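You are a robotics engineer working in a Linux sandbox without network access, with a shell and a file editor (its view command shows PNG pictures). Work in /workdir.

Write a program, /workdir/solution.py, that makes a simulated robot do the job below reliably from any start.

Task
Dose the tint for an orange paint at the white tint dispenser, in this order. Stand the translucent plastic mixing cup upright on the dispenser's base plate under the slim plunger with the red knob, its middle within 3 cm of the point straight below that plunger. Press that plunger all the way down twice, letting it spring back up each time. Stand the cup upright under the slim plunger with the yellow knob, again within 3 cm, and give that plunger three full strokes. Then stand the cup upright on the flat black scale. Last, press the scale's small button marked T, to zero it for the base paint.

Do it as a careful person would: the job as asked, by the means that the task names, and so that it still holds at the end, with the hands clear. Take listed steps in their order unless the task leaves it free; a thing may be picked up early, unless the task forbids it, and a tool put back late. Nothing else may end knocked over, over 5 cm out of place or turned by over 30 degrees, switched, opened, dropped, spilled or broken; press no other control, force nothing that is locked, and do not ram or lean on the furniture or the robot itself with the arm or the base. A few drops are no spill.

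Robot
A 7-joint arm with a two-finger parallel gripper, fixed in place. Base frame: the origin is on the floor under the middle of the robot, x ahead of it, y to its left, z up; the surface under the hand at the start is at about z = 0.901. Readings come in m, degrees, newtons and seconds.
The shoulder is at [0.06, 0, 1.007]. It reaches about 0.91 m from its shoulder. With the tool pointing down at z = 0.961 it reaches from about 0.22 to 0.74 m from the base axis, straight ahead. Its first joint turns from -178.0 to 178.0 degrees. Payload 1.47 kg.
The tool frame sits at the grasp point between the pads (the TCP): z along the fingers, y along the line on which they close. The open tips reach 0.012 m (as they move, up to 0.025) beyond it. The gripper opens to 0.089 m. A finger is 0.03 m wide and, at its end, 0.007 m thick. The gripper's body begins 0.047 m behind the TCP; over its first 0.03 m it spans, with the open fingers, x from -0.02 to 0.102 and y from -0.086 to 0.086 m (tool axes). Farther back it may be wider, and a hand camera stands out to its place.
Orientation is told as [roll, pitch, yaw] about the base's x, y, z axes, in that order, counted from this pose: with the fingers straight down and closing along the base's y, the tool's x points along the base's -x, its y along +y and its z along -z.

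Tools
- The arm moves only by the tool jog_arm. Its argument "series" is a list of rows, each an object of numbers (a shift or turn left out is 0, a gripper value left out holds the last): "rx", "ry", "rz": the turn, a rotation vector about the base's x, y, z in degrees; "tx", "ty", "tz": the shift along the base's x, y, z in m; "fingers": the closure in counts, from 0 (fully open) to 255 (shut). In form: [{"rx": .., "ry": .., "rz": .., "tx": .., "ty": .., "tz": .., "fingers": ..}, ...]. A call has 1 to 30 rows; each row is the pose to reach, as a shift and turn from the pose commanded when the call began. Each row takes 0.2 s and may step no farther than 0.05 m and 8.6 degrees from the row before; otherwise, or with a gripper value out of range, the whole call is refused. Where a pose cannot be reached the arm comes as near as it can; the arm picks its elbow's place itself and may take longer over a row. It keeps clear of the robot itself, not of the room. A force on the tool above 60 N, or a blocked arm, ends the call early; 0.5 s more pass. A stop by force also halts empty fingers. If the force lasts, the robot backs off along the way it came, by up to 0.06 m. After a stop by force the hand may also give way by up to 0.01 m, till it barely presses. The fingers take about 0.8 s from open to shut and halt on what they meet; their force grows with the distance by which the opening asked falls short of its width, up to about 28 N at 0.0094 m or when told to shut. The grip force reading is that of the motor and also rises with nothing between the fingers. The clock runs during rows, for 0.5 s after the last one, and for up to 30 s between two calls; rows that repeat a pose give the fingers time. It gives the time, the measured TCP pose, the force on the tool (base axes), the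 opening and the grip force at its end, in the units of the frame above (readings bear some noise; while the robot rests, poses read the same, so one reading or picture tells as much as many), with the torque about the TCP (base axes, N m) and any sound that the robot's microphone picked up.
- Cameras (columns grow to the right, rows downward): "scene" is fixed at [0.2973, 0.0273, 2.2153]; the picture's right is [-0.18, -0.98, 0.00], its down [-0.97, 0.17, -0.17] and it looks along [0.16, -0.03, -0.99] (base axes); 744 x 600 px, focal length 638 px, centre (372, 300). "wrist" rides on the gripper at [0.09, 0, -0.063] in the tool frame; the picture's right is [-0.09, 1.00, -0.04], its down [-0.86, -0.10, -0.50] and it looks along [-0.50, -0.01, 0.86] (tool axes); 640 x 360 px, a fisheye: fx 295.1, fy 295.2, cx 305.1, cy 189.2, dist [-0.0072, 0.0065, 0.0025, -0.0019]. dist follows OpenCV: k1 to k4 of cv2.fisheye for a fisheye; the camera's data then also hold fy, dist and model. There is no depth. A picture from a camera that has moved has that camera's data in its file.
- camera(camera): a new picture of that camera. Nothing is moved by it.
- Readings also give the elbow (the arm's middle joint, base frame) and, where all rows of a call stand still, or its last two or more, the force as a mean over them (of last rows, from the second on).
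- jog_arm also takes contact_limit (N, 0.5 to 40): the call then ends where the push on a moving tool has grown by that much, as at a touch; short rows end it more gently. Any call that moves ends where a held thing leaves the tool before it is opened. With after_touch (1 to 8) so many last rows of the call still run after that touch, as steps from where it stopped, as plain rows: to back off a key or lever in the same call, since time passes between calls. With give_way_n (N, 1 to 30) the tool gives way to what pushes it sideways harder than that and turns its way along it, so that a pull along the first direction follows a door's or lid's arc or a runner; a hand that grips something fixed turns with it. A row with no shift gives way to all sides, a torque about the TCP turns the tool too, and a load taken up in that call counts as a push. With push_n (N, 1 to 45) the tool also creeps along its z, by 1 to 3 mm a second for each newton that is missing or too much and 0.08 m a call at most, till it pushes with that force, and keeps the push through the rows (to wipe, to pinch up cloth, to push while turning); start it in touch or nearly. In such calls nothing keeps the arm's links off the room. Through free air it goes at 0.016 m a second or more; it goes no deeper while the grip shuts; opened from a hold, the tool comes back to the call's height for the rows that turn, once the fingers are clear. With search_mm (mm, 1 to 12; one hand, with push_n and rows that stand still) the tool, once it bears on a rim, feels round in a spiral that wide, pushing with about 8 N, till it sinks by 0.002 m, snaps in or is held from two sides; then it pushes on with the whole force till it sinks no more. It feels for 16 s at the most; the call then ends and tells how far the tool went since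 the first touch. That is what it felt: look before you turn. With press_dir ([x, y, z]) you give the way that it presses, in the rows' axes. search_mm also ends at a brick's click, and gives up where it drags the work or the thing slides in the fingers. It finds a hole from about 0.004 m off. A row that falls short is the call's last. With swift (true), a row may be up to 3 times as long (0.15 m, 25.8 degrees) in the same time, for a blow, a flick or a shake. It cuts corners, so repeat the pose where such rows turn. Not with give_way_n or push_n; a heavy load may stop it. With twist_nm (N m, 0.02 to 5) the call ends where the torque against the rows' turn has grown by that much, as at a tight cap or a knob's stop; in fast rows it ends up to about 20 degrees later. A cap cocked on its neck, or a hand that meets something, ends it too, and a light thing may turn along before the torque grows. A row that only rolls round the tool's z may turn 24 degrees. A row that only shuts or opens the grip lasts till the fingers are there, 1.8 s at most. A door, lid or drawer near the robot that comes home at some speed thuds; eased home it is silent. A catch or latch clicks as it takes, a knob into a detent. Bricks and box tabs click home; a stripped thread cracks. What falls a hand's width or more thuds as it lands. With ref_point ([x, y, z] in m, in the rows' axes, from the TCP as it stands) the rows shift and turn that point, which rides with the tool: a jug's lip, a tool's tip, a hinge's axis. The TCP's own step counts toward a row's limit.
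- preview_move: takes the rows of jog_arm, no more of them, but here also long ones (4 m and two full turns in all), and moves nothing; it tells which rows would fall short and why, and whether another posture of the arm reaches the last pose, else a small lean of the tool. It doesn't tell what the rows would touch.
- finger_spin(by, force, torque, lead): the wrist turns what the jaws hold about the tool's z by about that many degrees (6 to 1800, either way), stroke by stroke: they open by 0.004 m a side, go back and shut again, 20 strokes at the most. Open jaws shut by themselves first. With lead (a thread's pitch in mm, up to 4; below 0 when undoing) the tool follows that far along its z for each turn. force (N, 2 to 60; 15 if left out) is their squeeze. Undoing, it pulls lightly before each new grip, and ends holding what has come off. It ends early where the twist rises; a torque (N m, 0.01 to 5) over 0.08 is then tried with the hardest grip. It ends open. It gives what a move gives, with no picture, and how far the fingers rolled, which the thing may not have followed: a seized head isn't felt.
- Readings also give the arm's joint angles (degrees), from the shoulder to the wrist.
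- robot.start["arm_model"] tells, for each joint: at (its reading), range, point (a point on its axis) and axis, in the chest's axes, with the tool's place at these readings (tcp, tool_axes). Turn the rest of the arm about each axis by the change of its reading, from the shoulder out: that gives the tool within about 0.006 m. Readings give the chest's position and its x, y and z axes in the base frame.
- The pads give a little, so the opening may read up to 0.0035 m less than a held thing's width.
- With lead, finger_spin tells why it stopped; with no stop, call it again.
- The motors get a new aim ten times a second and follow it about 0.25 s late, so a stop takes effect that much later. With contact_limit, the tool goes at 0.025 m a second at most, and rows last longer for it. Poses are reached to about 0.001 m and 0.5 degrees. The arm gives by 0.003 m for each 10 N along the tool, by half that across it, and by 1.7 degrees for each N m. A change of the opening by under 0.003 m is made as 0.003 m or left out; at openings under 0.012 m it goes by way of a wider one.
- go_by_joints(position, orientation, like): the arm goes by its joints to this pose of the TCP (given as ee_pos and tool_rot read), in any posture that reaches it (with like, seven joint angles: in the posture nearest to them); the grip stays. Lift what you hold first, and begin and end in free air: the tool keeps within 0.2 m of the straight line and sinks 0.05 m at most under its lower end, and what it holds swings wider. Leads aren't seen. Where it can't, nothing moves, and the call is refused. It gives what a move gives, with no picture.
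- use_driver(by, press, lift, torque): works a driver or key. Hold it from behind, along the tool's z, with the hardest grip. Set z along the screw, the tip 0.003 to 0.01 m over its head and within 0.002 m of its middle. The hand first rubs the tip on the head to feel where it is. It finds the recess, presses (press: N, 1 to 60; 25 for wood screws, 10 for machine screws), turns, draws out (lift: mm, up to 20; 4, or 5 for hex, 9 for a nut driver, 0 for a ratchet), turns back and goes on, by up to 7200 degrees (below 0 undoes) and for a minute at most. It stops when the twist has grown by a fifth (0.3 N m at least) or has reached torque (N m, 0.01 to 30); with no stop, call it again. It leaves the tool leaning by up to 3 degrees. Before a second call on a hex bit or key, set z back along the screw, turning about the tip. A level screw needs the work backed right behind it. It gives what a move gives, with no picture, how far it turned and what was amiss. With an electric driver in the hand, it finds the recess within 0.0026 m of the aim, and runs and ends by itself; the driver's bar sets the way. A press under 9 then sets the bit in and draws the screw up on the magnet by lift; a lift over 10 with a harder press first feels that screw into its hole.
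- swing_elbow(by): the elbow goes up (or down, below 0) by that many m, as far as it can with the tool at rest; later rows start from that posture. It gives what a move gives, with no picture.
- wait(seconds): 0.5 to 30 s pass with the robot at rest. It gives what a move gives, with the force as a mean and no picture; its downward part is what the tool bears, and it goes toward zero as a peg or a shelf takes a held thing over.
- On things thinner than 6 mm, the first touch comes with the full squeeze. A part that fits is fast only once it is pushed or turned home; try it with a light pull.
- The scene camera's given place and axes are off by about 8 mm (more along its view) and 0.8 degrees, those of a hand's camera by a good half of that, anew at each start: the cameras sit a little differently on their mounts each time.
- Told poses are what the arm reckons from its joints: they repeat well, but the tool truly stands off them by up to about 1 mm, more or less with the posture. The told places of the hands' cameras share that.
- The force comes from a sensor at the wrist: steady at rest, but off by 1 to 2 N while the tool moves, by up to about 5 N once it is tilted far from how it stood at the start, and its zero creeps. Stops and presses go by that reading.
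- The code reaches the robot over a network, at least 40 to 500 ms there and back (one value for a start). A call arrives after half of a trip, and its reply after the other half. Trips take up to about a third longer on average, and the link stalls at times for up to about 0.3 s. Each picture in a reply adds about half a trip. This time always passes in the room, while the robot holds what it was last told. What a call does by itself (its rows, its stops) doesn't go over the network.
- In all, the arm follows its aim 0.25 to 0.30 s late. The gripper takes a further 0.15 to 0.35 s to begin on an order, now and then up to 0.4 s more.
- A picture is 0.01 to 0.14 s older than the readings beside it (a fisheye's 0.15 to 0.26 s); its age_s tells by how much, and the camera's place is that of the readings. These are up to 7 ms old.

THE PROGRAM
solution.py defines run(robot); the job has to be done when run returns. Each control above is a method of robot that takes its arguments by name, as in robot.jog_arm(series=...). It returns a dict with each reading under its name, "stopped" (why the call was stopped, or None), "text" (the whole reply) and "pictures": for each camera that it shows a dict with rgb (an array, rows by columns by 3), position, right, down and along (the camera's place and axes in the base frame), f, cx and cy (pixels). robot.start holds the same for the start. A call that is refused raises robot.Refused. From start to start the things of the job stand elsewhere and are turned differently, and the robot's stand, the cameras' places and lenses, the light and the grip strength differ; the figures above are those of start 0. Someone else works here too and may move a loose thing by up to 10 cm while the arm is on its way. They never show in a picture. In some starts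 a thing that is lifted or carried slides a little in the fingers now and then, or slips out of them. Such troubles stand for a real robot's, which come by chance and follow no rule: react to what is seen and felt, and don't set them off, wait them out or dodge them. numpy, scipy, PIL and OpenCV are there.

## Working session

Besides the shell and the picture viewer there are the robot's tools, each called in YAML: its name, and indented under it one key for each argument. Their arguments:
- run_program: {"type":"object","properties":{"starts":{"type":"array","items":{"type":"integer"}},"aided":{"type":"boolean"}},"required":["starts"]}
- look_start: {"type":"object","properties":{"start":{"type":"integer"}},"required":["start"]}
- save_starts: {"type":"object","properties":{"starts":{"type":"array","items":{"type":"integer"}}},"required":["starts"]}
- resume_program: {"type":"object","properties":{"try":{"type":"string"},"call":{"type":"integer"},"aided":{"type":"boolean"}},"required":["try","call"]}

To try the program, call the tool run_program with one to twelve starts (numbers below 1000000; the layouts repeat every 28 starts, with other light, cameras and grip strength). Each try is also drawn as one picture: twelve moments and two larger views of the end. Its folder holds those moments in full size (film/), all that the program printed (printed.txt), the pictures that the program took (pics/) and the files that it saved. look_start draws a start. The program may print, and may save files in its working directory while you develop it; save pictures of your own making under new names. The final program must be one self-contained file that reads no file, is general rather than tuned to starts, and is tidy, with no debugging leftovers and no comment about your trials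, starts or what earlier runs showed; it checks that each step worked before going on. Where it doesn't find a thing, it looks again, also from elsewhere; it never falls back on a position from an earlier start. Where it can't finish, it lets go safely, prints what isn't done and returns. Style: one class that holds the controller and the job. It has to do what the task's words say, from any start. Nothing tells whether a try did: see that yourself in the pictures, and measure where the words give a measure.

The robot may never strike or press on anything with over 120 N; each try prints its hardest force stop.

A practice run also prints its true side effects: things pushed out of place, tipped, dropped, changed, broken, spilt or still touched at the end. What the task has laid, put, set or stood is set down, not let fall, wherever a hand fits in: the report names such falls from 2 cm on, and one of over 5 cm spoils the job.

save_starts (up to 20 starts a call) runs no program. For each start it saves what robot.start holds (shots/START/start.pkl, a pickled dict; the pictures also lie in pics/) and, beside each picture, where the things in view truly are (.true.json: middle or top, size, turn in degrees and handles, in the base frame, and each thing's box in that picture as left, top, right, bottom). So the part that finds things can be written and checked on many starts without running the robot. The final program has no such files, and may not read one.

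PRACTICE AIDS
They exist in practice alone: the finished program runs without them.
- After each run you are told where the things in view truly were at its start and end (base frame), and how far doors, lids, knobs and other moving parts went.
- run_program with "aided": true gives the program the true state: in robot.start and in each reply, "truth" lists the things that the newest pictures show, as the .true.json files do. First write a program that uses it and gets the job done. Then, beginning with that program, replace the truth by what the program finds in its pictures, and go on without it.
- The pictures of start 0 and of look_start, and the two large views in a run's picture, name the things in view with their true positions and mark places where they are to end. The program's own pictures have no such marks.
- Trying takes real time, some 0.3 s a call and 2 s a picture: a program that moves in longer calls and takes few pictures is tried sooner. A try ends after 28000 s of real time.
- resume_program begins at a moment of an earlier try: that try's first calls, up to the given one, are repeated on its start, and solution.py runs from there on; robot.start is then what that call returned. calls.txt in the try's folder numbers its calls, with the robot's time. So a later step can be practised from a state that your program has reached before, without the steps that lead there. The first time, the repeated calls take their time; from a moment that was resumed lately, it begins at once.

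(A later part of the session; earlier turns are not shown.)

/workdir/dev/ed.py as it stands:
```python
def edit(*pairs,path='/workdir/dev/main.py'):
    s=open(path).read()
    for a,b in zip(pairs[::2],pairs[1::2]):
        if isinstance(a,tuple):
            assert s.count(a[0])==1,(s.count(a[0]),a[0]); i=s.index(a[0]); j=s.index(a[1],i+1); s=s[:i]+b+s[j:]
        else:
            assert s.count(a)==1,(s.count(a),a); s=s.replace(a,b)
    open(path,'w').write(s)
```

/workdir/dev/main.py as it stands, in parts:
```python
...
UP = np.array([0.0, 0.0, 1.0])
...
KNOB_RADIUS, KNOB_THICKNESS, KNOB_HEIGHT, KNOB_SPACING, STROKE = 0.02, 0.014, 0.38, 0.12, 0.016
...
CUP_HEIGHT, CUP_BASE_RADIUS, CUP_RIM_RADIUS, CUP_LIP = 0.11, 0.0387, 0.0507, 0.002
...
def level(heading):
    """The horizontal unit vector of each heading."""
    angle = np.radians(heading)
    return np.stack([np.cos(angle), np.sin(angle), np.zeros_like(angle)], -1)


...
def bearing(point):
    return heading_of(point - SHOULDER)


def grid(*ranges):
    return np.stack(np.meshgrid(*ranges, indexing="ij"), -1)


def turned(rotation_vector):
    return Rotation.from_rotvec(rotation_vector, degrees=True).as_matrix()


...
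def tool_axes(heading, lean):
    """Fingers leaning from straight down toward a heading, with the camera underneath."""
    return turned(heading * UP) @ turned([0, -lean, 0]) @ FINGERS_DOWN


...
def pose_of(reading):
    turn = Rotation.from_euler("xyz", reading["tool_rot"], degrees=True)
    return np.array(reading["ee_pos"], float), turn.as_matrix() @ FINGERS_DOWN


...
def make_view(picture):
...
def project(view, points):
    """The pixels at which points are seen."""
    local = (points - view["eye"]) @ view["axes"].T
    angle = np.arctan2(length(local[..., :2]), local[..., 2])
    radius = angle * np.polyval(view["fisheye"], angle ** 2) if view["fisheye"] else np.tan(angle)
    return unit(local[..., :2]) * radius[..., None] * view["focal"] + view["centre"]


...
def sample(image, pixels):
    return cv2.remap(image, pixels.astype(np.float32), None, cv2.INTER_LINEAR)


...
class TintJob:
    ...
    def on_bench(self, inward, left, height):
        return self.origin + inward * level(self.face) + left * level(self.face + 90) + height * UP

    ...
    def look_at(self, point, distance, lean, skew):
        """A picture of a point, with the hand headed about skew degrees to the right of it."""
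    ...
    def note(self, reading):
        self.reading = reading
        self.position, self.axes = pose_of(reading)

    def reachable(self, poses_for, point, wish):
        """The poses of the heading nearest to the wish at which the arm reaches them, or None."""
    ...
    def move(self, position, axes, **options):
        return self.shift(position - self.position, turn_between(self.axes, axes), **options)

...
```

```bash
cd /workdir && wc -l dev/main.py && sed -n 1,330p dev/main.py
```

```text
859 dev/main.py
"""Dose red and yellow tint into the mixing cup, stand the cup on the scale and zero the scale.

Lengths are in metres, angles in degrees and forces in newtons; points are in the base frame.
The hand leans forward and pinches the cup's wall, so that it fits under the dispenser's shelf.
"""
import contextlib
import itertools

import cv2
import numpy as np
from scipy.spatial.transform import Rotation

RECIPE = {"red": 2, "yellow": 3}
HUES = {"red": 2, "yellow": 45}
UP = np.array([0.0, 0.0, 1.0])

# The robot. Points on the hand are in the tool frame.
FINGERS_DOWN = np.diag([-1.0, 1.0, -1.0])
OPEN_TIPS = np.array([[0.011, 0.05, 0.012], [0.011, -0.05, 0.012]])
PRESSING_EDGE = np.array([0.015, 0.0, 0.024])
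WRIST_TO_TCP = 0.247
SHOULDER = np.array([0.06, 0.0, 1.007])
MAST = np.array([-0.09, 0.163])
HALF_OPEN, SHUT = 130, 255
LEAST_HOLDING_GAP = 0.003
HARDEST_PRESS = 47
LONGEST_LAG = 0.039  # a tool that trails its aim by more counts as blocked

# The shapes of the things; heights count from the bench.
ROUGH_BENCH_Z = 0.90
KNOB_RADIUS, KNOB_THICKNESS, KNOB_HEIGHT, KNOB_SPACING, STROKE = 0.02, 0.014, 0.38, 0.12, 0.016
PLATE_HEIGHT, SCALE_HEIGHT, BUTTON_HEIGHT = 0.012, 0.018, 0.0205
CUP_HEIGHT, CUP_BASE_RADIUS, CUP_RIM_RADIUS, CUP_LIP = 0.11, 0.0387, 0.0507, 0.002
DISPLAY_SIZE = np.array([0.061, 0.025])
DISPLAY_TO_BUTTON, DISPLAY_TO_PAN = 0.055, 0.104

CLEAR_CUP_SCORE, FAINT_CUP_SCORE, UNSEEN_EDGE_SCORE = 0.53, 0.4, 0.28
LEAST_VISIBLE_TILT = 0.08
SAME_PLACE = 0.02
PLACING_TOLERANCE = 0.015
CARRYING_CLEARANCE = 0.02
LOW_LEAN, STEEP_LEAN = 50, 30
NEAR_STANDOFF, SHELF_STANDOFF = 0.08, 0.15


# Geometry

def length(vectors):
    return np.linalg.norm(vectors, axis=-1)


def unit(vectors):
    return vectors / np.maximum(length(vectors), 1e-12)[..., None]


def level(heading):
    """The horizontal unit vector of each heading."""
    angle = np.radians(heading)
    return np.stack([np.cos(angle), np.sin(angle), np.zeros_like(angle)], -1)


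def heading_of(vector):
    return np.degrees(np.arctan2(vector[1], vector[0]))


def bearing(point):
    return heading_of(point - SHOULDER)


def grid(*ranges):
    return np.stack(np.meshgrid(*ranges, indexing="ij"), -1)


def turned(rotation_vector):
    return Rotation.from_rotvec(rotation_vector, degrees=True).as_matrix()


def turn_between(axes, new_axes):
    return Rotation.from_matrix(new_axes @ axes.T).as_rotvec(degrees=True)


def tool_axes(heading, lean):
    """Fingers leaning from straight down toward a heading, with the camera underneath."""
    return turned(heading * UP) @ turned([0, -lean, 0]) @ FINGERS_DOWN


def crossing(points, directions):
    """The point nearest to all the lines through the points."""
    across = np.eye(3) - np.array([np.outer(way, way) for way in directions])
    return np.linalg.pinv(across.sum(0)) @ np.einsum("nij,nj->i", across, points)


def roomy(position, axes):
    """Whether the arm is neither folded up, nor stretched out, nor close to the robot's mast."""
    arm = position - WRIST_TO_TCP * axes[:, 2] - SHOULDER
    reach = np.hypot(arm @ axes[:, 2], length(np.cross(arm, axes[:, 2])) - 0.076)
    mast, arm = MAST - SHOULDER[:2], arm[:2]
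    nearest = np.clip(mast @ arm / (arm @ arm), 0, 1) * arm
    return 0.2 < reach < 0.62 and length(nearest - mast) > 0.1 and length(arm - mast) > 0.14


def pose_of(reading):
    turn = Rotation.from_euler("xyz", reading["tool_rot"], degrees=True)
    return np.array(reading["ee_pos"], float), turn.as_matrix() @ FINGERS_DOWN


def jog_row(shift, turn):
    return dict(zip(("tx", "ty", "tz", "rx", "ry", "rz"), map(float, [*shift, *turn])))


# Cameras

def make_view(picture):
    return {
        "rgb": picture["rgb"],
        "eye": np.array(picture["position"], float),
        "axes": np.array([picture["right"], picture["down"], picture["along"]], float),
        "focal": np.array([picture["f"], picture.get("fy", picture["f"])], float),
        "centre": np.array([picture["cx"], picture["cy"]], float),
        "fisheye": [*picture["dist"][::-1], 1] if picture.get("model") == "fisheye" else None,
    }


def project(view, points):
    """The pixels at which points are seen."""
    local = (points - view["eye"]) @ view["axes"].T
    angle = np.arctan2(length(local[..., :2]), local[..., 2])
    radius = angle * np.polyval(view["fisheye"], angle ** 2) if view["fisheye"] else np.tan(angle)
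    return unit(local[..., :2]) * radius[..., None] * view["focal"] + view["centre"]


def sight(view, pixels):
    """The directions in which pixels look."""
    offset = (pixels - view["centre"]) / view["focal"]
    radius = length(offset)[..., None]
    angle = np.arctan(radius)
    if view["fisheye"]:
        for _ in range(8):
            angle = radius / np.polyval(view["fisheye"], angle ** 2)
    return np.concatenate([unit(offset) * np.sin(angle), np.cos(angle)], -1) @ view["axes"]


def sample(image, pixels):
    return cv2.remap(image, pixels.astype(np.float32), None, cv2.INTER_LINEAR)


def blur(image, sigma):
    return cv2.GaussianBlur(image.astype(np.float32), (0, 0), sigma)


def mount_error(views, position, axes):
    """How far the hand camera sits from its told place (tool frame), or None if that is unclear.

    It is judged by the open fingers, which stay dark in all the views; the pose is the last view's.
    """
    view, tips = views[-1], position + OPEN_TIPS @ axes.T
    brightest = np.max([each["rgb"].max(-1) for each in views], 0)

    def toward_tip(expected, greyness):
        corner = np.maximum(expected - 45, 0)
        window = brightest[corner[1]:expected[1] + 45, corner[0]:expected[0] + 45]
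        dark = window <= np.percentile(window, [3, 45]) @ [1 - greyness, greyness]
        _, labels, stats, _ = cv2.connectedComponentsWithStats(dark.astype(np.uint8))
        finger = labels == 1 + stats[1:, cv2.CC_STAT_AREA].argmax()
        ways = sight(view, np.argwhere(finger)[:, ::-1] + corner)
        outward = np.arctan2(ways @ axes[:, 0], ways @ axes[:, 2]) * view["focal"][0]
        return unit(ways[outward > outward.max() - 1.8].mean(0))

    for greyness in (0.5, 0.35, 0.2):
        rays = [toward_tip(pixel, greyness) for pixel in project(view, tips).round().astype(int)]
        eye = crossing(tips, rays)
        if length(eye - view["eye"]) < 0.02 and length(np.cross(tips - eye, rays)).max() < 0.0015:
            return (eye - view["eye"]) @ axes
    return None


# Seeing the knobs

def patch_shape(contour):
    """The middle and the second moments of a patch of pixels."""
    m = cv2.moments(contour)
    return (np.array([m["m10"], m["m01"]]) / m["m00"],
            np.array([[m["mu20"], m["mu11"]], [m["mu11"], m["mu02"]]]) / m["m00"])


def colour_patches(view, colour):
    """The shapes of a colour's convex patches, at several saturations and with slivers cut off."""
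    hue, saturation, value = cv2.split(cv2.cvtColor(blur(view["rgb"], 0.7), cv2.COLOR_RGB2HSV))
    tinted = (abs((hue - HUES[colour] + 180) % 360 - 180) < 21) & (value > 25)
    patches = []
    for least, sliver in itertools.product(np.arange(0.35, 0.9, 0.1), (3, 11)):
        mask = (tinted & (saturation > least)).astype(np.uint8)
        disc = cv2.getStructuringElement(cv2.MORPH_ELLIPSE, (sliver, sliver))
        mask = cv2.morphologyEx(mask, cv2.MORPH_OPEN, disc)
        for contour in cv2.findContours(mask, cv2.RETR_LIST, cv2.CHAIN_APPROX_NONE)[0]:
            area = -cv2.contourArea(contour, oriented=True)
            if area > max(60, 0.87 * cv2.contourArea(cv2.convexHull(contour))):
                patches.append(patch_shape(contour))
    return patches


def knob_misfit(view, middle, patch):
    """How much a patch differs in size, shape and place from a knob with that middle."""
    ring = KNOB_RADIUS * level(np.arange(0, 360, 15.0)) + KNOB_THICKNESS / 2 * UP
    pixels = project(view, middle + np.concatenate([ring, -ring]))
    centre, moments = patch_shape(cv2.convexHull(pixels.astype(np.float32)))
    stretch = np.log(np.linalg.eigvals(np.linalg.solve(moments, patch[1])).real) / 2
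    return length(stretch) + 0.3 * length(centre - patch[0]) / np.sqrt(np.trace(moments))


def best_knob(candidates):
    """The top of the best of the (misfit, middle) candidates, or None if none is a knob."""
    misfit, middle = min(candidates, key=lambda each: each[0], default=(np.inf, None))
    return middle + KNOB_THICKNESS / 2 * UP if misfit < 0.3 else None


def knobs_from_above(view):
    """The rough tops of the red and yellow knobs, from one steep view that shows them side by side."""
    def candidates(colour):
        for patch in colour_patches(view, colour):
            way = sight(view, patch[0])
            middle = view["eye"] + way * (ROUGH_BENCH_Z + KNOB_HEIGHT - view["eye"][2]) / way[2]
            if 0.4 < length(middle - SHOULDER) < 0.9:
                yield knob_misfit(view, middle, patch), middle

    best, least_misfit = (None, None), 0.6
    for red, yellow in itertools.product(candidates("red"), candidates("yellow")):
        misfit = red[0] + yellow[0] + 3 * abs(length(red[1] - yellow[1]) / KNOB_SPACING - 1)
        if misfit < least_misfit:
            best, least_misfit = (red[1], yellow[1]), misfit
    return best


def knob_from_two_views(views, colour):
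    candidates = []
    for patches in itertools.product(*[colour_patches(view, colour) for view in views]):
        seen = list(zip(views, patches))
        middle = crossing([view["eye"] for view in views],
                          [sight(view, patch[0]) for view, patch in seen])
        if abs(middle[2] - ROUGH_BENCH_Z - KNOB_HEIGHT) < 0.04 and length(middle - SHOULDER) < 0.9:
            candidates.append((max(knob_misfit(view, middle, patch) for view, patch in seen),
                               middle))
    return best_knob(candidates)


def knob_near(view, colour, top):
    """A knob's top, corrected across the line of sight from where it is expected."""
    candidates = []
    for patch in colour_patches(view, colour):
        way = sight(view, patch[0])
        middle = view["eye"] + way * length((top - view["eye"])[:2]) / length(way[:2])
        if length(middle - top) < 0.03:
            candidates.append((knob_misfit(view, middle, patch), middle))
    return best_knob(candidates)


# Seeing the cup

def edges_and_tones(rgb):
    """Edge directions (as doubled angles, faint edges counting nearly in full) and log colours."""
    red, green, blue = cv2.split(np.log(rgb.astype(np.float32) + 25))
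    light = (red + green + blue) / 3
    light -= np.percentile(light, 90)
    tones = blur(light, 0.6), blur(green - red, 1.8), blur(green - blue, 1.8)
    edges, energy = 0, 0
    for tone, weight in zip(tones, (1, 8, 4)):
        down, right = np.gradient(weight * tone)
        edges = edges + np.dstack([down ** 2 - right ** 2, -2 * down * right])
        energy = energy + down ** 2 + right ** 2
    return edges / (energy[..., None] + 5e-5), np.dstack(tones)


def cup_scores(view, edges, tones, poses, size):
    """How well cups at the poses (middle, then the axis' x and y) fit the picture, up to 1.

    Near rim, far rim, base and flanks have to lie along edges, and the inside be pale and even.
    """
    axis = unit(np.c_[poses[:, 3:], np.ones(len(poses))])
    foot = poses[:, :3] - size * CUP_HEIGHT / 2 * axis
    to_eye = view["eye"] - foot
    side = unit(np.cross(axis, to_eye))
    front = np.cross(side, axis)
    flare = CUP_RIM_RADIUS - CUP_BASE_RADIUS
    rise, distance = (to_eye * axis).sum(1), (to_eye * front).sum(1) + 1e-6
    radius_at_eye = size * CUP_BASE_RADIUS + flare * rise / CUP_HEIGHT
    flank = np.arccos(np.clip(radius_at_eye / distance, 0, 0.99))[:, None]

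    def wall_pixels(angle, share, lip=0):
        angle, share = np.asarray(angle)[..., None], np.asarray(share)[..., None]
        outward = np.cos(angle) * front[:, None] + np.sin(angle) * side[:, None]
        radius = CUP_BASE_RADIUS + flare * share + lip
        offset = radius * outward + CUP_HEIGHT * share * axis[:, None]
        return project(view, foot[:, None] + size * offset)

    def support(line):
        x, y = np.moveaxis(unit(np.diff(line, axis=1)), -1, 0)
        found = sample(edges, (line[:, 1:] + line[:, :-1]) / 2)
        agreement = found[..., 0] * (x * x - y * y) + found[..., 1] * 2 * x * y
        in_picture = found.any(-1)
        return np.maximum(np.where(in_picture, agreement, UNSEEN_EDGE_SCORE).mean(1), 0)

    upward, half_round = np.linspace(0.03, 0.93, 11), np.linspace(-np.pi / 2, np.pi / 2, 15)
    parts = np.array([support(wall_pixels(half_round, 1.014, CUP_LIP)),
                      support(wall_pixels(half_round + np.pi, 1.014, CUP_LIP)),
                      support(wall_pixels(flank * np.linspace(-1, 1, 9), 0.018)),
                      support(wall_pixels(flank, upward)),
                      support(wall_pixels(-flank, upward))])
    outline = np.exp([0.2, 0.2, 0.12, 0.24, 0.24] @ np.log(parts + 0.1)) - 0.1
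    oblique = np.clip((distance / length(to_eye) - 0.2) / 0.15, 0, 1)

    around = np.linspace(-0.8, 0.8, 7)
    spots = np.concatenate([grid(around, np.linspace(0.3, 0.9, 6)),
                            grid(around + np.pi, [0.7, 0.85])], 1)
    inside = sample(tones, wall_pixels(*spots.reshape(-1, 2).T))
    patchy = abs(inside - np.median(inside, 1, keepdims=True)).mean(1) - [0.1, 0.025, 0.03]
    dark = -0.42 - np.percentile(inside[..., 0], 5, axis=1)
    return (outline * oblique - np.maximum(patchy, 0) @ [2, 4, 4] - np.maximum(dark, 0)
            - 0.3 * length(poses[:, 3:]))


def feet_near(foot, rises=(0,)):
    span = np.arange(-0.024, 0.025, 0.004)
    return foot + grid(span, span, rises).reshape(-1, 3)


def fit_cup(view, feet, size, expected):
    """The (foot, axis) of the cup that stands near one of the supposed feet, or None.

    A faint outline is believed only where the foot is expected.
    """
```

```bash
cd /workdir && sed -n 330,640p dev/main.py
```

```text
    """
    edges, tones = edges_and_tones(view["rgb"])
    shading = blur(edges, 8)
    coarse, fine = blur(edges, 2.5), 1.2 * blur(edges, 0.8) - 0.6 * shading
    random = np.random.default_rng(0)

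    def refine(seed):
        def rate(field, trials):
            off_height = np.maximum(abs(trials[:, 2] - seed[2]) - 0.003, 0)
            return cup_scores(view, field, tones, trials, size) - 15 * off_height

        pose, spread = seed, np.diag([0.007, 0.007, 0.004, 0.08, 0.08]) ** 2
        for field in [coarse] * 4 + [fine] * 5:
            trials = random.multivariate_normal(pose, spread, 500)
            elite = trials[rate(field, trials).argsort()[-30:]]
            pose, spread = elite.mean(0), 0.2 * spread + 1.3 * np.cov(elite.T)
        return rate(fine, pose[None])[0], pose

    seeds = np.c_[feet + size * CUP_HEIGHT / 2 * UP, np.zeros((len(feet), 2))]
    scores = cup_scores(view, coarse, tones, seeds, size)
    fits = []
    for _ in range(5):
        fits.append(refine(seeds[scores.argmax()]))
        scores[length(seeds - seeds[scores.argmax()]) < 0.012] = -np.inf
    score, pose = max(fits, key=lambda fit: fit[0])
    axis = unit(np.r_[pose[3:], 1]) if length(pose[3:]) > LEAST_VISIBLE_TILT else UP
    foot = pose[:3] - size * CUP_HEIGHT / 2 * axis
    in_place = expected is not None and length((foot - expected)[:2]) < SAME_PLACE
    return (foot, axis) if score > (FAINT_CUP_SCORE if in_place else CLEAR_CUP_SCORE) else None


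# Seeing the scale

def scale_panel(view, around):
    """The middles of the scale's display and T button, looked for level with a point, or None.

    They show as a light oblong on black, with a small light mark in line with it.
    """
    pixel = 0.001
    span = np.arange(-0.25, 0.25, pixel)
    plan = sample(view["rgb"][..., 1].copy(), project(view, around + grid(span, span, [0])[:, :, 0]))
    best, least_misfit = None, 0.3
    for threshold in np.percentile(view["rgb"][..., 1], 90) * np.arange(0.3, 0.75, 0.1):
        light = (plan.T > threshold).astype(np.uint8)
        oblongs, marks = [], []
        for contour in cv2.findContours(light, cv2.RETR_LIST, cv2.CHAIN_APPROX_NONE)[0]:
            corners = cv2.boxPoints(cv2.minAreaRect(contour)) * pixel + span[0] + around[:2]
            sides = np.array(sorted(np.diff(corners[:3], axis=0), key=length, reverse=True))
            extent = length(sides) + pixel
            filled = -cv2.contourArea(contour, oriented=True) * pixel ** 2 / extent.prod()
            if filled > 0.75 and extent[0] > 0.03:
                oblongs.append((corners.mean(0), unit(sides[0]), length(extent / DISPLAY_SIZE - 1)))
            elif filled > 0 and 0.005 < extent[1] and extent[0] < 0.018:
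                marks.append(contour[:, 0].mean(0) * pixel + span[0] + around[:2])
        for (middle, along, misfit), mark in itertools.product(oblongs, marks):
            right = along * np.sign((mark - middle) @ along)
            misfit += length(mark - middle - DISPLAY_TO_BUTTON * right) / 0.04
            if misfit < least_misfit:
                button = middle + right * ((mark - middle) @ right)
                best, least_misfit = (np.r_[middle, around[2]], np.r_[button, around[2]]), misfit
    return best


def reads_zero(view, display, button):
    """Whether the text in the display is as short as "0 g", where a weight takes more digits."""
    right = unit(button - display)
    spots = grid(np.linspace(-0.44, 0.44, 89), np.linspace(-0.3, 0.3, 25)) * DISPLAY_SIZE
    points = display + spots @ [right, np.cross(UP, right)]
    face = sample(view["rgb"][..., 1].copy(), project(view, points))
    inked = spots[(face <= np.percentile(face, [2, 80]).mean()).any(1), 0, 0]
    return np.ptp(inked) < 0.56 * DISPLAY_SIZE[0]


def black_around(view, foot):
    """Whether the surface shows black on both sides of a cup's foot, as on the scale."""
    away = level(heading_of(foot - view["eye"]))
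    spots = grid([-0.055, 0.055], np.linspace(0, 0.02, 9)) @ [np.cross(UP, away), away]
    green = view["rgb"][..., 1].copy()
    shade = np.median(sample(green, project(view, foot + spots)), 1)
    return shade.max() < 0.35 * np.percentile(green, 90)


class TintJob:
    """The arm's controller and the job. A step that cannot be done raises RuntimeError."""

    def __init__(self, robot):
        self.robot = robot
        self.note(robot.start)
        self.mount = (make_view(robot.start["pictures"]["wrist"])["eye"] - self.position) @ self.axes
        self.mount_fix = np.zeros(3)
        self.knobs = {}      # the top of each knob
        self.origin = None   # the point of the bench below the red knob
        self.face = None     # the heading into the dispenser
        self.cup = None      # where the cup's foot was last
        self.cup_size = 1.0
        self.at_cup = False  # whether a finger may be inside the cup
        self.display = None  # where the scale's display was last
        self.pan = None      # where the middle of the scale's pan was last

    # The job

    def run(self):
        steps = [("find the dispenser", self.survey), ("find the cup", self.measure_cup)]
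        steps += [(f"dose the {colour} tint", lambda colour=colour: self.dose(colour))
                  for colour in RECIPE]
        steps += [("stand the cup on the scale", self.weigh), ("zero the scale", self.tare)]
        for done, (name, step) in enumerate(steps):
            try:
                step()
            except (RuntimeError, self.robot.Refused) as trouble:
                print(f"Stopped: {trouble}. Not done: {', '.join(s[0] for s in steps[done:])}.")
                self.let_go()
                return
            print(f"Done: {name}.")

    def survey(self):
        """Locate the knobs, and with them the dispenser and the height of the bench."""
        all_views = [make_view(self.robot.start["pictures"]["wrist"])]
        for attempt, sweep in enumerate((10, 45, -30, 25, -10)):
            scene = make_view(self.robot.camera(camera="scene")["pictures"]["scene"])
            if attempt % 2 or not self.set_dispenser(*knobs_from_above(scene)):
                self.face = sweep
                self.origin = np.r_[(SHOULDER + 0.52 * level(sweep))[:2], ROUGH_BENCH_Z]
            views = [self.look_at(self.on_bench(0, -0.17, KNOB_HEIGHT), 0.29, 45, 20),
                     self.look_at(self.on_bench(0, -0.06, KNOB_HEIGHT), 0.25, 52, 55)]
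            all_views += views + [self.look_at(self.on_bench(-0.2, -0.08, 0.06), 0.36, 12, 25)]
            error = mount_error(all_views, self.position, self.axes)
            if error is None:
                continue
            self.mount_fix = self.mount_fix + error
            for view in views:
                view["eye"] += view["tool"] @ error
            if self.set_dispenser(*[knob_from_two_views(views, colour) for colour in RECIPE]):
                return
        raise RuntimeError("the dispenser's knobs were not found")

    def measure_cup(self):
        """Find the cup, and tell its size from where the line of sight meets the bench."""
        self.find_cup()
        foot, _ = self.find_cup()
        eye = self.position + self.axes @ (self.mount + self.mount_fix)
        self.cup_size = np.clip((eye[2] - self.surface(foot)) / (eye[2] - foot[2]), 0.92, 1.08)

    def dose(self, colour):
        """Stand the cup under a plunger and give the plunger its strokes."""
        spot = np.r_[self.knobs[colour][:2], self.origin[2] + PLATE_HEIGHT]
        for _ in range(8):
            cup = self.find_cup()
            if self.stands_at(cup, spot):
                print(f"The cup stands {1000 * length((cup[0] - spot)[:2]):.0f} mm "
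                      f"from the point below the {colour} plunger.")
                self.pump(colour)
                return
            self.move_cup(cup, spot - 0.005 * level(self.face))
        raise RuntimeError(f"the cup could not be stood under the {colour} plunger")

    def weigh(self):
        """Stand the cup in the middle of the scale's pan, unless it stands there."""
        for _ in range(8):
            self.find_scale()
            cup = self.find_cup()
            if self.stands_at(cup, self.pan):
                return
            self.move_cup(cup, self.pan, on_black=True)
        raise RuntimeError("the cup could not be stood on the scale")

    def tare(self):
        """Press the button T, and see that the scale reads zero with the cup on it."""
        for _ in range(4):
            self.press_button(self.find_scale()[1])
            self.weigh()
            display, button = self.find_scale()
            if reads_zero(self.picture(), display, button):
                return
        raise RuntimeError("the scale does not read zero")

    # Pressing

    def pump(self, colour):
        """Give a plunger its full strokes with the shut fingertips."""
        top = self.knobs[colour]
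        axes = tool_axes(np.clip(self.face - 42, bearing(top) - 36, bearing(top) - 20), LOW_LEAN)
        edge, inward = axes @ PRESSING_EDGE, level(self.face)
        self.move(top - edge + 0.03 * UP - 0.11 * inward, axes, fingers=SHUT)
        self.move(top - edge + 0.025 * UP, axes)
        self.lower_elbow()
        self.move(top - edge + 0.012 * UP, axes)
        seen = knob_near(self.picture(), colour, top)
        top = top if seen is None else seen
        for _ in range(RECIPE[colour]):
            self.move(top - edge + 0.012 * UP, axes)
            depth = self.stroke(top[2] - edge[2])
            self.move(top - edge + 0.012 * UP, axes)
            print(f"The {colour} plunger went down {1000 * depth:.1f} mm.")
            if not STROKE - 0.005 < depth < STROKE + 0.008:
                raise RuntimeError(f"the {colour} plunger did not make a full stroke")
            if not self.sprung_back(colour, top):
                raise RuntimeError(f"the {colour} plunger stays down")
        self.move(top - edge + 0.03 * UP, axes)
        self.note(self.robot.swing_elbow(by=0.15))
        self.move(top - edge + 0.03 * UP - 0.14 * inward, axes)

    def lower_elbow(self):
        """Swing the elbow out to the side, where the arm gives less under a downward push."""
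        for _ in range(3):
            wrist = self.position + self.axes @ [0.06, 0, -WRIST_TO_TCP]
            line, elbow = unit(wrist - SHOULDER), self.reading["elbow"] - SHOULDER
            sideways = unit(np.cross(line, UP))
            if abs(elbow @ sideways) > 0.9 * (elbow @ np.cross(sideways, line)):
                return
            self.note(self.robot.swing_elbow(by=-0.02))

    def stroke(self, contact_z):
        """Push down till the plunger yields no more, come up again and tell how deep it went."""
        start_z, aim_z = self.position[2], contact_z - STROKE - 0.002
        going = self.shift((aim_z - start_z) * UP, step=0.006)
        depth, stalls = contact_z - self.position[2], 0
        while going and stalls < 2 and depth < STROKE + 0.008:
            step = min(0.004, LONGEST_LAG - (self.position[2] - aim_z))
            if step < 0.001 or self.reading["force"][2] > HARDEST_PRESS:
                break
            going = self.shift(-step * UP)
            aim_z -= step
            gain = max(contact_z - self.position[2] - depth, 0)
            depth, stalls = depth + gain, stalls + 1 if gain < 0.15 * step else 0
        self.shift((start_z - (aim_z if going else self.position[2])) * UP, step=0.01)
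        return depth

    def sprung_back(self, colour, top):
        """Whether the knob is, within a few seconds, no longer seen below its resting height."""
        for _ in range(5):
            seen = knob_near(self.picture(), colour, top)
            if seen is None or seen[2] > top[2] - 0.003:
                return True
            self.note(self.robot.wait(seconds=1))
        return False

    def press_button(self, button):
        """Come down over a button of the scale, see that it is still there and push it."""
        def poses(heading):
            axes = tool_axes(heading, 12)
            return [(button + lift * UP - axes @ PRESSING_EDGE, axes) for lift in (0.15, 0.05, 0)]

        plan = self.reachable(poses, button, bearing(button) - 35)
        if plan is None:
            raise RuntimeError("the button T is out of reach")
        high, low, (contact, axes) = plan
        self.move(*high, fingers=SHUT)
        self.move(*low)
        panel = scale_panel(self.picture(), button)
        if panel is not None and length(panel[1] - button) < 0.01:
            self.push_home(contact + panel[1] - button, axes)
        self.move(*high)

    def push_home(self, contact, axes):
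        """Push till the button clicks, which it does half way down, then on home; lift off it."""
        self.move(contact + 0.008 * UP, axes, step=0.015)
        self.move(contact + 0.008 * UP, axes)
        rest, enough, pushed = self.reading["force"][2], HARDEST_PRESS - 5, 0.008
        going = self.shift(-pushed * UP, step=0.003)
        while going and pushed < 0.04:
            force = self.reading["force"][2] - rest
            if "click" in str(self.reading.get("heard")):
                enough = min(enough, max(1.8 * force, 4))
            if force > enough:
                break
            going = self.shift(-0.0015 * UP)
            pushed += 0.0015
        self.shift((pushed + 0.01) * UP, step=0.01)

    # Handling the cup

    def stands_at(self, cup, spot):
        foot, axis = cup
        return length((foot - spot)[:2]) < PLACING_TOLERANCE and length(axis[:2]) < 0.12

    def move_cup(self, cup, goal, on_black=False):
        """Try to stand the cup at a goal; the hand ends clear of the cup either way."""
        for swerve in (0, -20, 20):
            lean = LOW_LEAN
            pinch = self.plan_pinch(*cup, lean, swerve)
            if pinch is None:
                lean, goal, on_black = STEEP_LEAN, self.on_bench(-0.06, -0.08, PLATE_HEIGHT), False
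                pinch = self.plan_pinch(*cup, lean, swerve)
            release = self.plan_pinch(goal, UP, lean, 0)
            if pinch is None or release is None:
                raise RuntimeError("the cup or its place is out of reach")
            position = self.close_in(cup[0], *pinch)
            if position is None:
                print("The cup is no longer where it was seen.")
                return
            if self.take_hold(position, pinch[1]):
                if not self.carry(goal, release[1]):
                    print("The cup slipped or was held up on its way.")
                elif on_black and not black_around(self.picture(), goal):
                    print("The scale is not under the cup: taking the cup back.")
                    self.carry(cup[0], pinch[1])
                self.let_go()
                return
            print("The fingers did not get hold of the cup.")
            self.let_go()

    def plan_pinch(self, foot, axis, lean, swerve):
        """A reachable pose with the fingers astride the right-hand wall of a cup, or None."""
        tilt = turned(np.degrees(np.cross(UP, axis)))

        def poses(heading):
            axes = tilt @ turned(6 * level(heading)) @ tool_axes(heading, lean)
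            position = foot + tilt @ ((self.cup_size * CUP_HEIGHT - 0.009) * UP
                                      + (self.cup_size * CUP_RIM_RADIUS - 0.007) * level(heading - 90))
            return [(position - self.standoff(foot) * axes[:, 2], axes), (position, axes)]
```

```bash
cd /workdir && sed -n 640,1000p dev/main.py; cat dev/build.sh
```

```text
            return [(position - self.standoff(foot) * axes[:, 2], axes), (position, axes)]

        # Coming in from the left keeps the hand's body clear of the shelf; farther left is a wall.
        beside = (foot - self.origin) @ level(self.face + 90) > 0.1 and not self.near_shelf(foot)
        wish = bearing(foot) - 38 if beside else self.face - 48
        plan = self.reachable(poses, foot, np.clip(wish, bearing(foot) - 68, bearing(foot) - 30) + swerve)
        return plan and plan[-1]

    def close_in(self, foot, position, axes):
        """Draw near a pinch, looking at the cup on the way; the corrected pinch, or None.

        These level views tell the cup's direction well, but its distance only roughly.
        """
        ahead = level(heading_of(axes[:, 2]))
        for standoff in sorted({self.standoff(foot), NEAR_STANDOFF}, reverse=True):
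            self.move(position - standoff * axes[:, 2], axes, fingers=HALF_OPEN)
            cup = fit_cup(self.picture(), feet_near(foot), self.cup_size, foot)
            if cup is None or length(cup[0] - foot) > SAME_PLACE:
                self.move(position - self.standoff(foot) * axes[:, 2], axes)
                return None
            correction = cup[0] - foot - 0.65 * ((cup[0] - foot) @ ahead) * ahead
            position, foot = position + correction, foot + correction
        self.cup = foot
        self.move(position - NEAR_STANDOFF * axes[:, 2], axes)
        return position

    def take_hold(self, position, axes):
        """Slide the fingers over the cup's wall and shut them, the last of the way in small steps."""
        self.at_cup = True
        self.move(position, axes, contact_limit=4)
        if length(self.position - position) > 0.004:
            return False
        rows = [{"fingers": closure} for closure in range(175, SHUT, 10)]
        self.note(self.robot.jog_arm(series=rows))
        self.shift(fingers=SHUT)
        return self.holding()

    def carry(self, goal, axes):
        """Carry the cup low to just over a goal, seeing after each leg how it sits in the hand."""
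        height = np.clip(self.cup[2], goal[2], self.origin[2] + SCALE_HEIGHT) + CARRYING_CLEARANCE
        for _ in range(16):
            distance = length((goal - self.cup)[:2])
            if distance < 0.006:
                return True
            if self.at_fingertips() and self.flat_around(self.cup):
                return False
            share = min(1, 0.1 / distance) if self.cup[2] > height - 0.006 else 0
            foot = np.r_[(self.cup + share * (goal - self.cup))[:2], height]
            leg_axes = turned(share * turn_between(self.axes, axes)) @ self.axes
            in_hand = (self.cup - self.position) @ self.axes
            self.move(foot - leg_axes @ in_hand, leg_axes, step=0.02, contact_limit=3)
            self.cup = self.position + self.axes @ in_hand
            if not self.holding():
                return False
            feet = feet_near(self.cup, np.linspace(-0.03, 0.01, 9))
            cup = fit_cup(self.picture(), feet, self.cup_size, self.cup)
            if cup is not None:
                self.cup = cup[0] - CUP_BASE_RADIUS * length(cup[1][:2]) * UP
        return False

    def let_go(self):
        """Lower the cup, if it is held, till it stands; open the fingers and draw them out."""
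        if not self.at_cup:
            return
        if self.holding():
            to_foot = self.cup - self.position
            self.shift(-0.06 * UP, step=0.003, contact_limit=3)
            self.cup = self.position + to_foot
        self.shift(fingers=HALF_OPEN)
        self.shift(-self.standoff(self.cup) * self.axes[:, 2], step=0.02)
        self.at_cup = False

    def holding(self):
        return LEAST_HOLDING_GAP < self.reading["finger_gap"] < 0.03

    def at_fingertips(self):
        """Whether the cup has slid down so far that only its rim is still held."""
        return self.position[2] - self.cup[2] > self.cup_size * CUP_HEIGHT + 0.004

    # Finding things

    def set_dispenser(self, red, yellow):
        """Adopt the knobs' places, if they make sense as neighbours on the dispenser."""
        if red is None or yellow is None:
            return False
        if not 0.08 < length(red - yellow) < 0.4 or abs(red[2] - yellow[2]) > 0.008:
            return False
        inward = np.cross(red - yellow, UP)
        self.knobs = {"red": red, "yellow": yellow}
        self.face = heading_of(inward * np.sign(inward @ (red - SHOULDER)))
        self.origin = np.r_[red[:2], (red[2] + yellow[2]) / 2 - KNOB_HEIGHT]
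        return True

    def on_bench(self, inward, left, height):
        return self.origin + inward * level(self.face) + left * level(self.face + 90) + height * UP

    def surface(self, points):
        """The z at points of the bench, the scale or the dispenser's plate with its front ramp."""
        inward = (points - self.origin) @ level(self.face)
        left = (points - self.origin) @ level(self.face + 90)
        height = PLATE_HEIGHT * (left < 0.07) * np.clip((inward + 0.14) / 0.07, 0, 1)
        if self.pan is not None:
            height = np.where(length((points - self.pan)[..., :2]) < 0.085, SCALE_HEIGHT, height)
        return self.origin[2] + height

    def flat_around(self, foot):
        ring = foot + 1.3 * CUP_BASE_RADIUS * level(np.arange(0, 360, 30.0))
        return np.ptp(self.surface(ring)) < 0.005

    def near_shelf(self, point):
        return (point - self.origin) @ level(self.face) > -0.11

    def standoff(self, foot):
        """How far behind a pinch, along the fingers, the hand is free to turn and rise."""
        return SHELF_STANDOFF if self.near_shelf(foot) else NEAR_STANDOFF

    def views_of(self, expected, lefts):
        """Views of where a thing is expected, then of the bench's stretches, from varying sides."""
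        for lean, skew in ((0, 35), (10, 60), (20, 20)):
            if expected is not None:
                yield self.look_at(expected, 0.26, 22 + lean / 2, skew)
            for left in lefts:
                yield self.look_at(self.on_bench(-0.2, left, 0.06), 0.36, 10 + lean, skew)

    def find_cup(self):
        spots = grid(np.arange(-0.32, 0.11, 0.006), np.arange(-0.5, 0.4, 0.006)).reshape(-1, 2)
        feet = self.on_bench(spots[:, :1], spots[:, 1:], 0)
        feet[:, 2] = self.surface(feet)
        expected = None
        if self.cup is not None:
            feet = np.concatenate([feet, feet_near(self.cup)])
            expected = self.cup + CUP_HEIGHT / 2 * UP
        for view in self.views_of(expected, (-0.08, 0.18, -0.3)):
            cup = fit_cup(view, feet, self.cup_size, self.cup)
            if cup is not None:
                self.cup = cup[0]
                return cup
        raise RuntimeError("no upright cup was found")

    def find_scale(self):
        """The middles of the scale's display and T button."""
        top = self.origin[2] + BUTTON_HEIGHT
        for view in self.views_of(self.display, (0.2, -0.05, -0.3)):
            ahead = view["eye"] + 0.15 * level(heading_of(view["axes"][2]))
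            panel = scale_panel(view, np.r_[ahead[:2], top])
            if panel is not None:
                self.display, button = panel
                self.pan = self.display + DISPLAY_TO_PAN * np.cross(UP, unit(button - self.display))
                self.pan[2] = self.origin[2] + SCALE_HEIGHT
                return panel
        raise RuntimeError("the scale's display and button were not found")

    def look_at(self, point, distance, lean, skew):
        """A picture of a point, with the hand headed about skew degrees to the right of it."""
        def poses(heading):
            axes = tool_axes(heading, lean)
            position = point - distance * tool_axes(heading, lean + 23)[:, 2] - axes @ self.mount
            too_deep = max((position - self.origin) @ level(self.face) + 0.16, 0)
            too_low = max(self.origin[2] + 0.2 - position[2], 0)
            return [(position - too_deep * level(self.face) + too_low * UP, axes)]

        plan = self.reachable(poses, point, bearing(point) - skew)
        if plan is not None:
            self.move(*plan[0], fingers=0)
        return self.picture()

    def picture(self):
        self.shift()
        view = make_view(self.robot.camera(camera="wrist")["pictures"]["wrist"])
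        view["eye"] += self.axes @ self.mount_fix
        view["tool"] = self.axes
        return view

    # Moving

    def note(self, reading):
        self.reading = reading
        self.position, self.axes = pose_of(reading)

    def reachable(self, poses_for, point, wish):
        """The poses of the heading nearest to the wish at which the arm reaches them, or None."""
        headings = sorted(bearing(point) - np.arange(0, 84, 3), key=lambda each: abs(each - wish))
        plans = [poses for poses in map(poses_for, headings) if all(roomy(*pose) for pose in poses)]
        plan = next(filter(self.reaches, plans[:8]), None)
        if plan is None and plans:
            self.go_home()
            plan = next(filter(self.reaches, plans), None)
        return plan

    def reaches(self, poses):
        rows = [jog_row(position - self.position, turn_between(self.axes, axes))
                for position, axes in poses]
        return "fall short" not in self.robot.preview_move(series=rows)["text"]

    def go_home(self):
        """Take the arm back to the pose in which it began and, if there is a way, to that posture."""
        start = self.robot.start
        self.move(*pose_of(start))
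        with contextlib.suppress(self.robot.Refused):
            self.note(self.robot.go_by_joints(
                position=start["ee_pos"], orientation=start["tool_rot"], like=start["joint angles"]))

    def move(self, position, axes, **options):
        return self.shift(position - self.position, turn_between(self.axes, axes), **options)

    def shift(self, offset=0 * UP, turn=0 * UP, step=0.03, fingers=None, **limits):
        """Shift and turn the hand's aim along a straight line; tell whether it went all the way."""
        count = int(max(length(offset) / step, length(turn) / 6)) + 1
        grip = {} if fingers is None else {"fingers": fingers}
        for sent in range(0, count, 30):
            shares = np.arange(1, min(30, count - sent) + 1) / count
            rows = [{**jog_row(share * offset, share * turn), **grip} for share in shares]
            self.note(self.robot.jog_arm(series=rows, **limits))
            if self.reading["stopped"] or "out of reach" in self.reading["text"]:
                return False
        return True


def run(robot):
    TintJob(robot).run()
#!/bin/bash
cd /workdir
if [ "$1" = debug ]; then cat dev/main.py dev/dbg.py $2 > solution.py; else cp dev/main.py solution.py; fi
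python3 -c "import solution" && echo built
```

```bash
cd /workdir && python3 - <<'EOF'
import sys
sys.path.insert(0,'dev')
from ed import edit
edit("for greyness in (0.5, 0.35, 0.2):", "for greyness in (0.35, 0.2, 0.5):",
'''    """The rough tops of the red and yellow knobs, from one steep view that shows them side by side."""''',
'''    """The rough tops of the red and yellow knobs, from a steep view that shows them together."""''',
'''    plan = sample(view["rgb"][..., 1].copy(), project(view, around + grid(span, span, [0])[:, :, 0]))
    best, least_misfit = None, 0.3
    for threshold in np.percentile(view["rgb"][..., 1], 90) * np.arange(0.3, 0.75, 0.1):''',
'''    green = view["rgb"][..., 1].copy()
    plan = sample(green, project(view, around + grid(span, span, [0])[:, :, 0]))
    best, least_misfit = None, 0.3
    for threshold in np.percentile(green, 90) * np.arange(0.3, 0.75, 0.1):''',
'''        self.mount = (make_view(robot.start["pictures"]["wrist"])["eye"] - self.position) @ self.axes
''',
'''        self.first_view = make_view(robot.start["pictures"]["wrist"])
        self.mount = (self.first_view["eye"] - self.position) @ self.axes
''',
'''        all_views = [make_view(self.robot.start["pictures"]["wrist"])]
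        for attempt, sweep in enumerate((10, 45, -30, 25, -10)):''',
'''        all_views = [self.first_view]
        for attempt, (sweep, skew) in enumerate(((10, 20), (45, 20), (-30, 32), (25, 32), (-10, 8))):''',
'''            views = [self.look_at(self.on_bench(0, -0.17, KNOB_HEIGHT), 0.29, 45, 20),
                     self.look_at(self.on_bench(0, -0.06, KNOB_HEIGHT), 0.25, 52, 55)]
            all_views += views + [self.look_at(self.on_bench(-0.2, -0.08, 0.06), 0.36, 12, 25)]
''',
'''            views = [self.look_at(self.on_bench(0, -0.17, KNOB_HEIGHT), 0.29, 45, skew),
                     self.look_at(self.on_bench(0, -0.06, KNOB_HEIGHT), 0.25, 52, skew + 35)]
            bench_view = self.look_at(self.on_bench(-0.2, -0.08, 0.06), 0.36, 12, skew + 5)
            all_views += [*views, bench_view]
''',
'''        tilt = turned(np.degrees(np.cross(UP, axis)))

        def poses(heading):
            axes = tilt @ turned(6 * level(heading)) @ tool_axes(heading, lean)
            position = foot + tilt @ ((self.cup_size * CUP_HEIGHT - 0.009) * UP
                                      + (self.cup_size * CUP_RIM_RADIUS - 0.007) * level(heading - 90))
''',
'''        tilt = turned(np.degrees(np.cross(UP, axis)))
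        height, radius = self.cup_size * CUP_HEIGHT - 0.009, self.cup_size * CUP_RIM_RADIUS - 0.007

        def poses(heading):
            axes = tilt @ turned(6 * level(heading)) @ tool_axes(heading, lean)
            position = foot + tilt @ (height * UP + radius * level(heading - 90))
''',
'''        plan = self.reachable(poses, foot, np.clip(wish, bearing(foot) - 68, bearing(foot) - 30) + swerve)
''',
'''        wish = np.clip(wish, bearing(foot) - 68, bearing(foot) - 30)
        plan = self.reachable(poses, foot, wish + swerve)
''',
'''"""Slide the fingers over the cup's wall and shut them, the last of the way in small steps."""''',
'''"""Slide the fingers over the cup's wall and shut them, toward the end in small steps."""''',
'''        """Take the arm back to the pose in which it began and, if there is a way, to that posture."""
        start = self.robot.start
        self.move(*pose_of(start))
        with contextlib.suppress(self.robot.Refused):
            self.note(self.robot.go_by_joints(
                position=start["ee_pos"], orientation=start["tool_rot"], like=start["joint angles"]))
''',
'''        """Take the arm back to the pose it began in and, if there is a way, to that posture."""
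        start = self.robot.start
        self.move(*pose_of(start))
        with contextlib.suppress(self.robot.Refused):
            self.note(self.robot.go_by_joints(position=start["ee_pos"], like=start["joint angles"],
                                              orientation=start["tool_rot"]))
''')
edit('''        for attempt, (sweep, skew) in enumerate(((10, 20), (45, 20), (-30, 32), (25, 32), (-10, 8))):''',
'''        for attempt, (sweep, skew) in enumerate(zip((10, 45, -30, 25, -10), (20, 20, 32, 32, 8))):''')
EOF
awk 'length>100' dev/main.py; dev/build.sh debug; cat dev/dbg.py | head -80; cat dev/lg.sh
```

```text
built


# ---- development logger ----
import sys as _sys, pickle as _pk
class _Log:
    def __init__(s, r):
        s.r = r; s.start = r.start; s.Refused = r.Refused; s.n = 0; s.f = open('log.txt', 'w'); s.truth = {}; s.rec = []; s.pics = 0
        s.keep(r.start)
    def keep(s, rep):
        t = rep.get('truth')
        if t: s.truth = t
    def w(s, t): s.f.write(t + '\n'); s.f.flush()
    def __getattr__(s, name):
        fn = getattr(s.r, name)
        def call(**k):
            st = []; f = _sys._getframe(1)
            while f and f.f_code.co_name != 'run':
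                if f.f_code.co_name not in ('shift', 'move', '<lambda>', 'views_of'): st.append(f.f_code.co_name)
                f = f.f_back
            s.n += 1
            rep = fn(**k); s.keep(rep)
            a = {x: y for x, y in k.items() if x != 'series'}
            t = f"{s.n} {'/'.join(st[::-1])} {name} {a or ''}"
            if 'series' in k:
                l = k['series'][-1]
                t += f" n={len(k['series'])} d={[round(1000*l.get(x,0)) for x in ('tx','ty','tz')]} r={[round(l.get(x,0)) for x in ('rx','ry','rz')]} {l.get('fingers','')}"
            if 'ee_pos' in rep:
                t += f" -> t={rep['time_s']} p={rep['ee_pos']} F={rep['force']} gap={rep['finger_gap']} J={[round(j) for j in rep['joint angles']]} {rep.get('heard','')} {rep['stopped'] or ''} {'OUTOFREACH' if 'out of reach' in rep['text'] else ''}"
            elif name == 'preview_move': t += ' SHORT' if 'fall short' in rep['text'] else ''
            s.rec.append((s.n, st, name, k, {x: y for x, y in rep.items() if x != 'pictures'}))
            s.w(t)
            return rep
        return call
def _true(L, name):
    t = L.truth
    if isinstance(t, dict):
        t = [x for v in t.values() for x in (v if isinstance(v, list) else v.get('things', []))]
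    for x in t or []:
        if x.get('name') == name: return x
def run(robot):
    L = _Log(robot); G = globals(); np.set_printoptions(precision=4, suppress=True)
    G = TintJob.run.__globals__
    calls = []
    def wrap(n):
        fn = G[n]
        def w(*a, **k):
            out = fn(*a, **k)
            extra = ''
            if n == 'fit_cup':
                x = _true(L, 'mixing cup')
                if x: extra = f" TRUE {x.get('centre')} tilt {x.get('tilt')}"
                if out is not None: extra = f" mid {out[0] + 0.055 * out[1]}" + extra
            L.w(f"      {n} -> {out}{extra}")
            calls.append((L.n, n, a, k, out, L.truth))
            return out
        G[n] = w
    for n in ('fit_cup', 'scale_panel', 'knob_near', 'knob_from_two_views', 'knobs_from_above', 'mount_error', 'reads_zero', 'black_around'):
        if n in G: wrap(n)
    job = TintJob(L)
    try:
        job.run()
    finally:
        _pk.dump({'rec': L.rec, 'calls': calls, 'state': {k: v for k, v in vars(job).items() if k not in ('robot', 'reading')}}, open('log.pkl', 'wb'))
#!/bin/bash
# lg.sh RUN from to
awk -v a=$2 -v b=$3 '/^[0-9]/{n=$1} n>=a && n<=b' /workdir/runs/$1/log.txt | grep -v "picture jog_arm\|picture camera" | sed 's/jog_arm//; s/, /,/g; s/r=\[0,0,0\]//; s/array//g; s/  */ /g; s/the force on the tool changed by as much as was asked.*/CONTACT/; s/t=[0-9.]* //' | cut -c1-${4:-210}
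```

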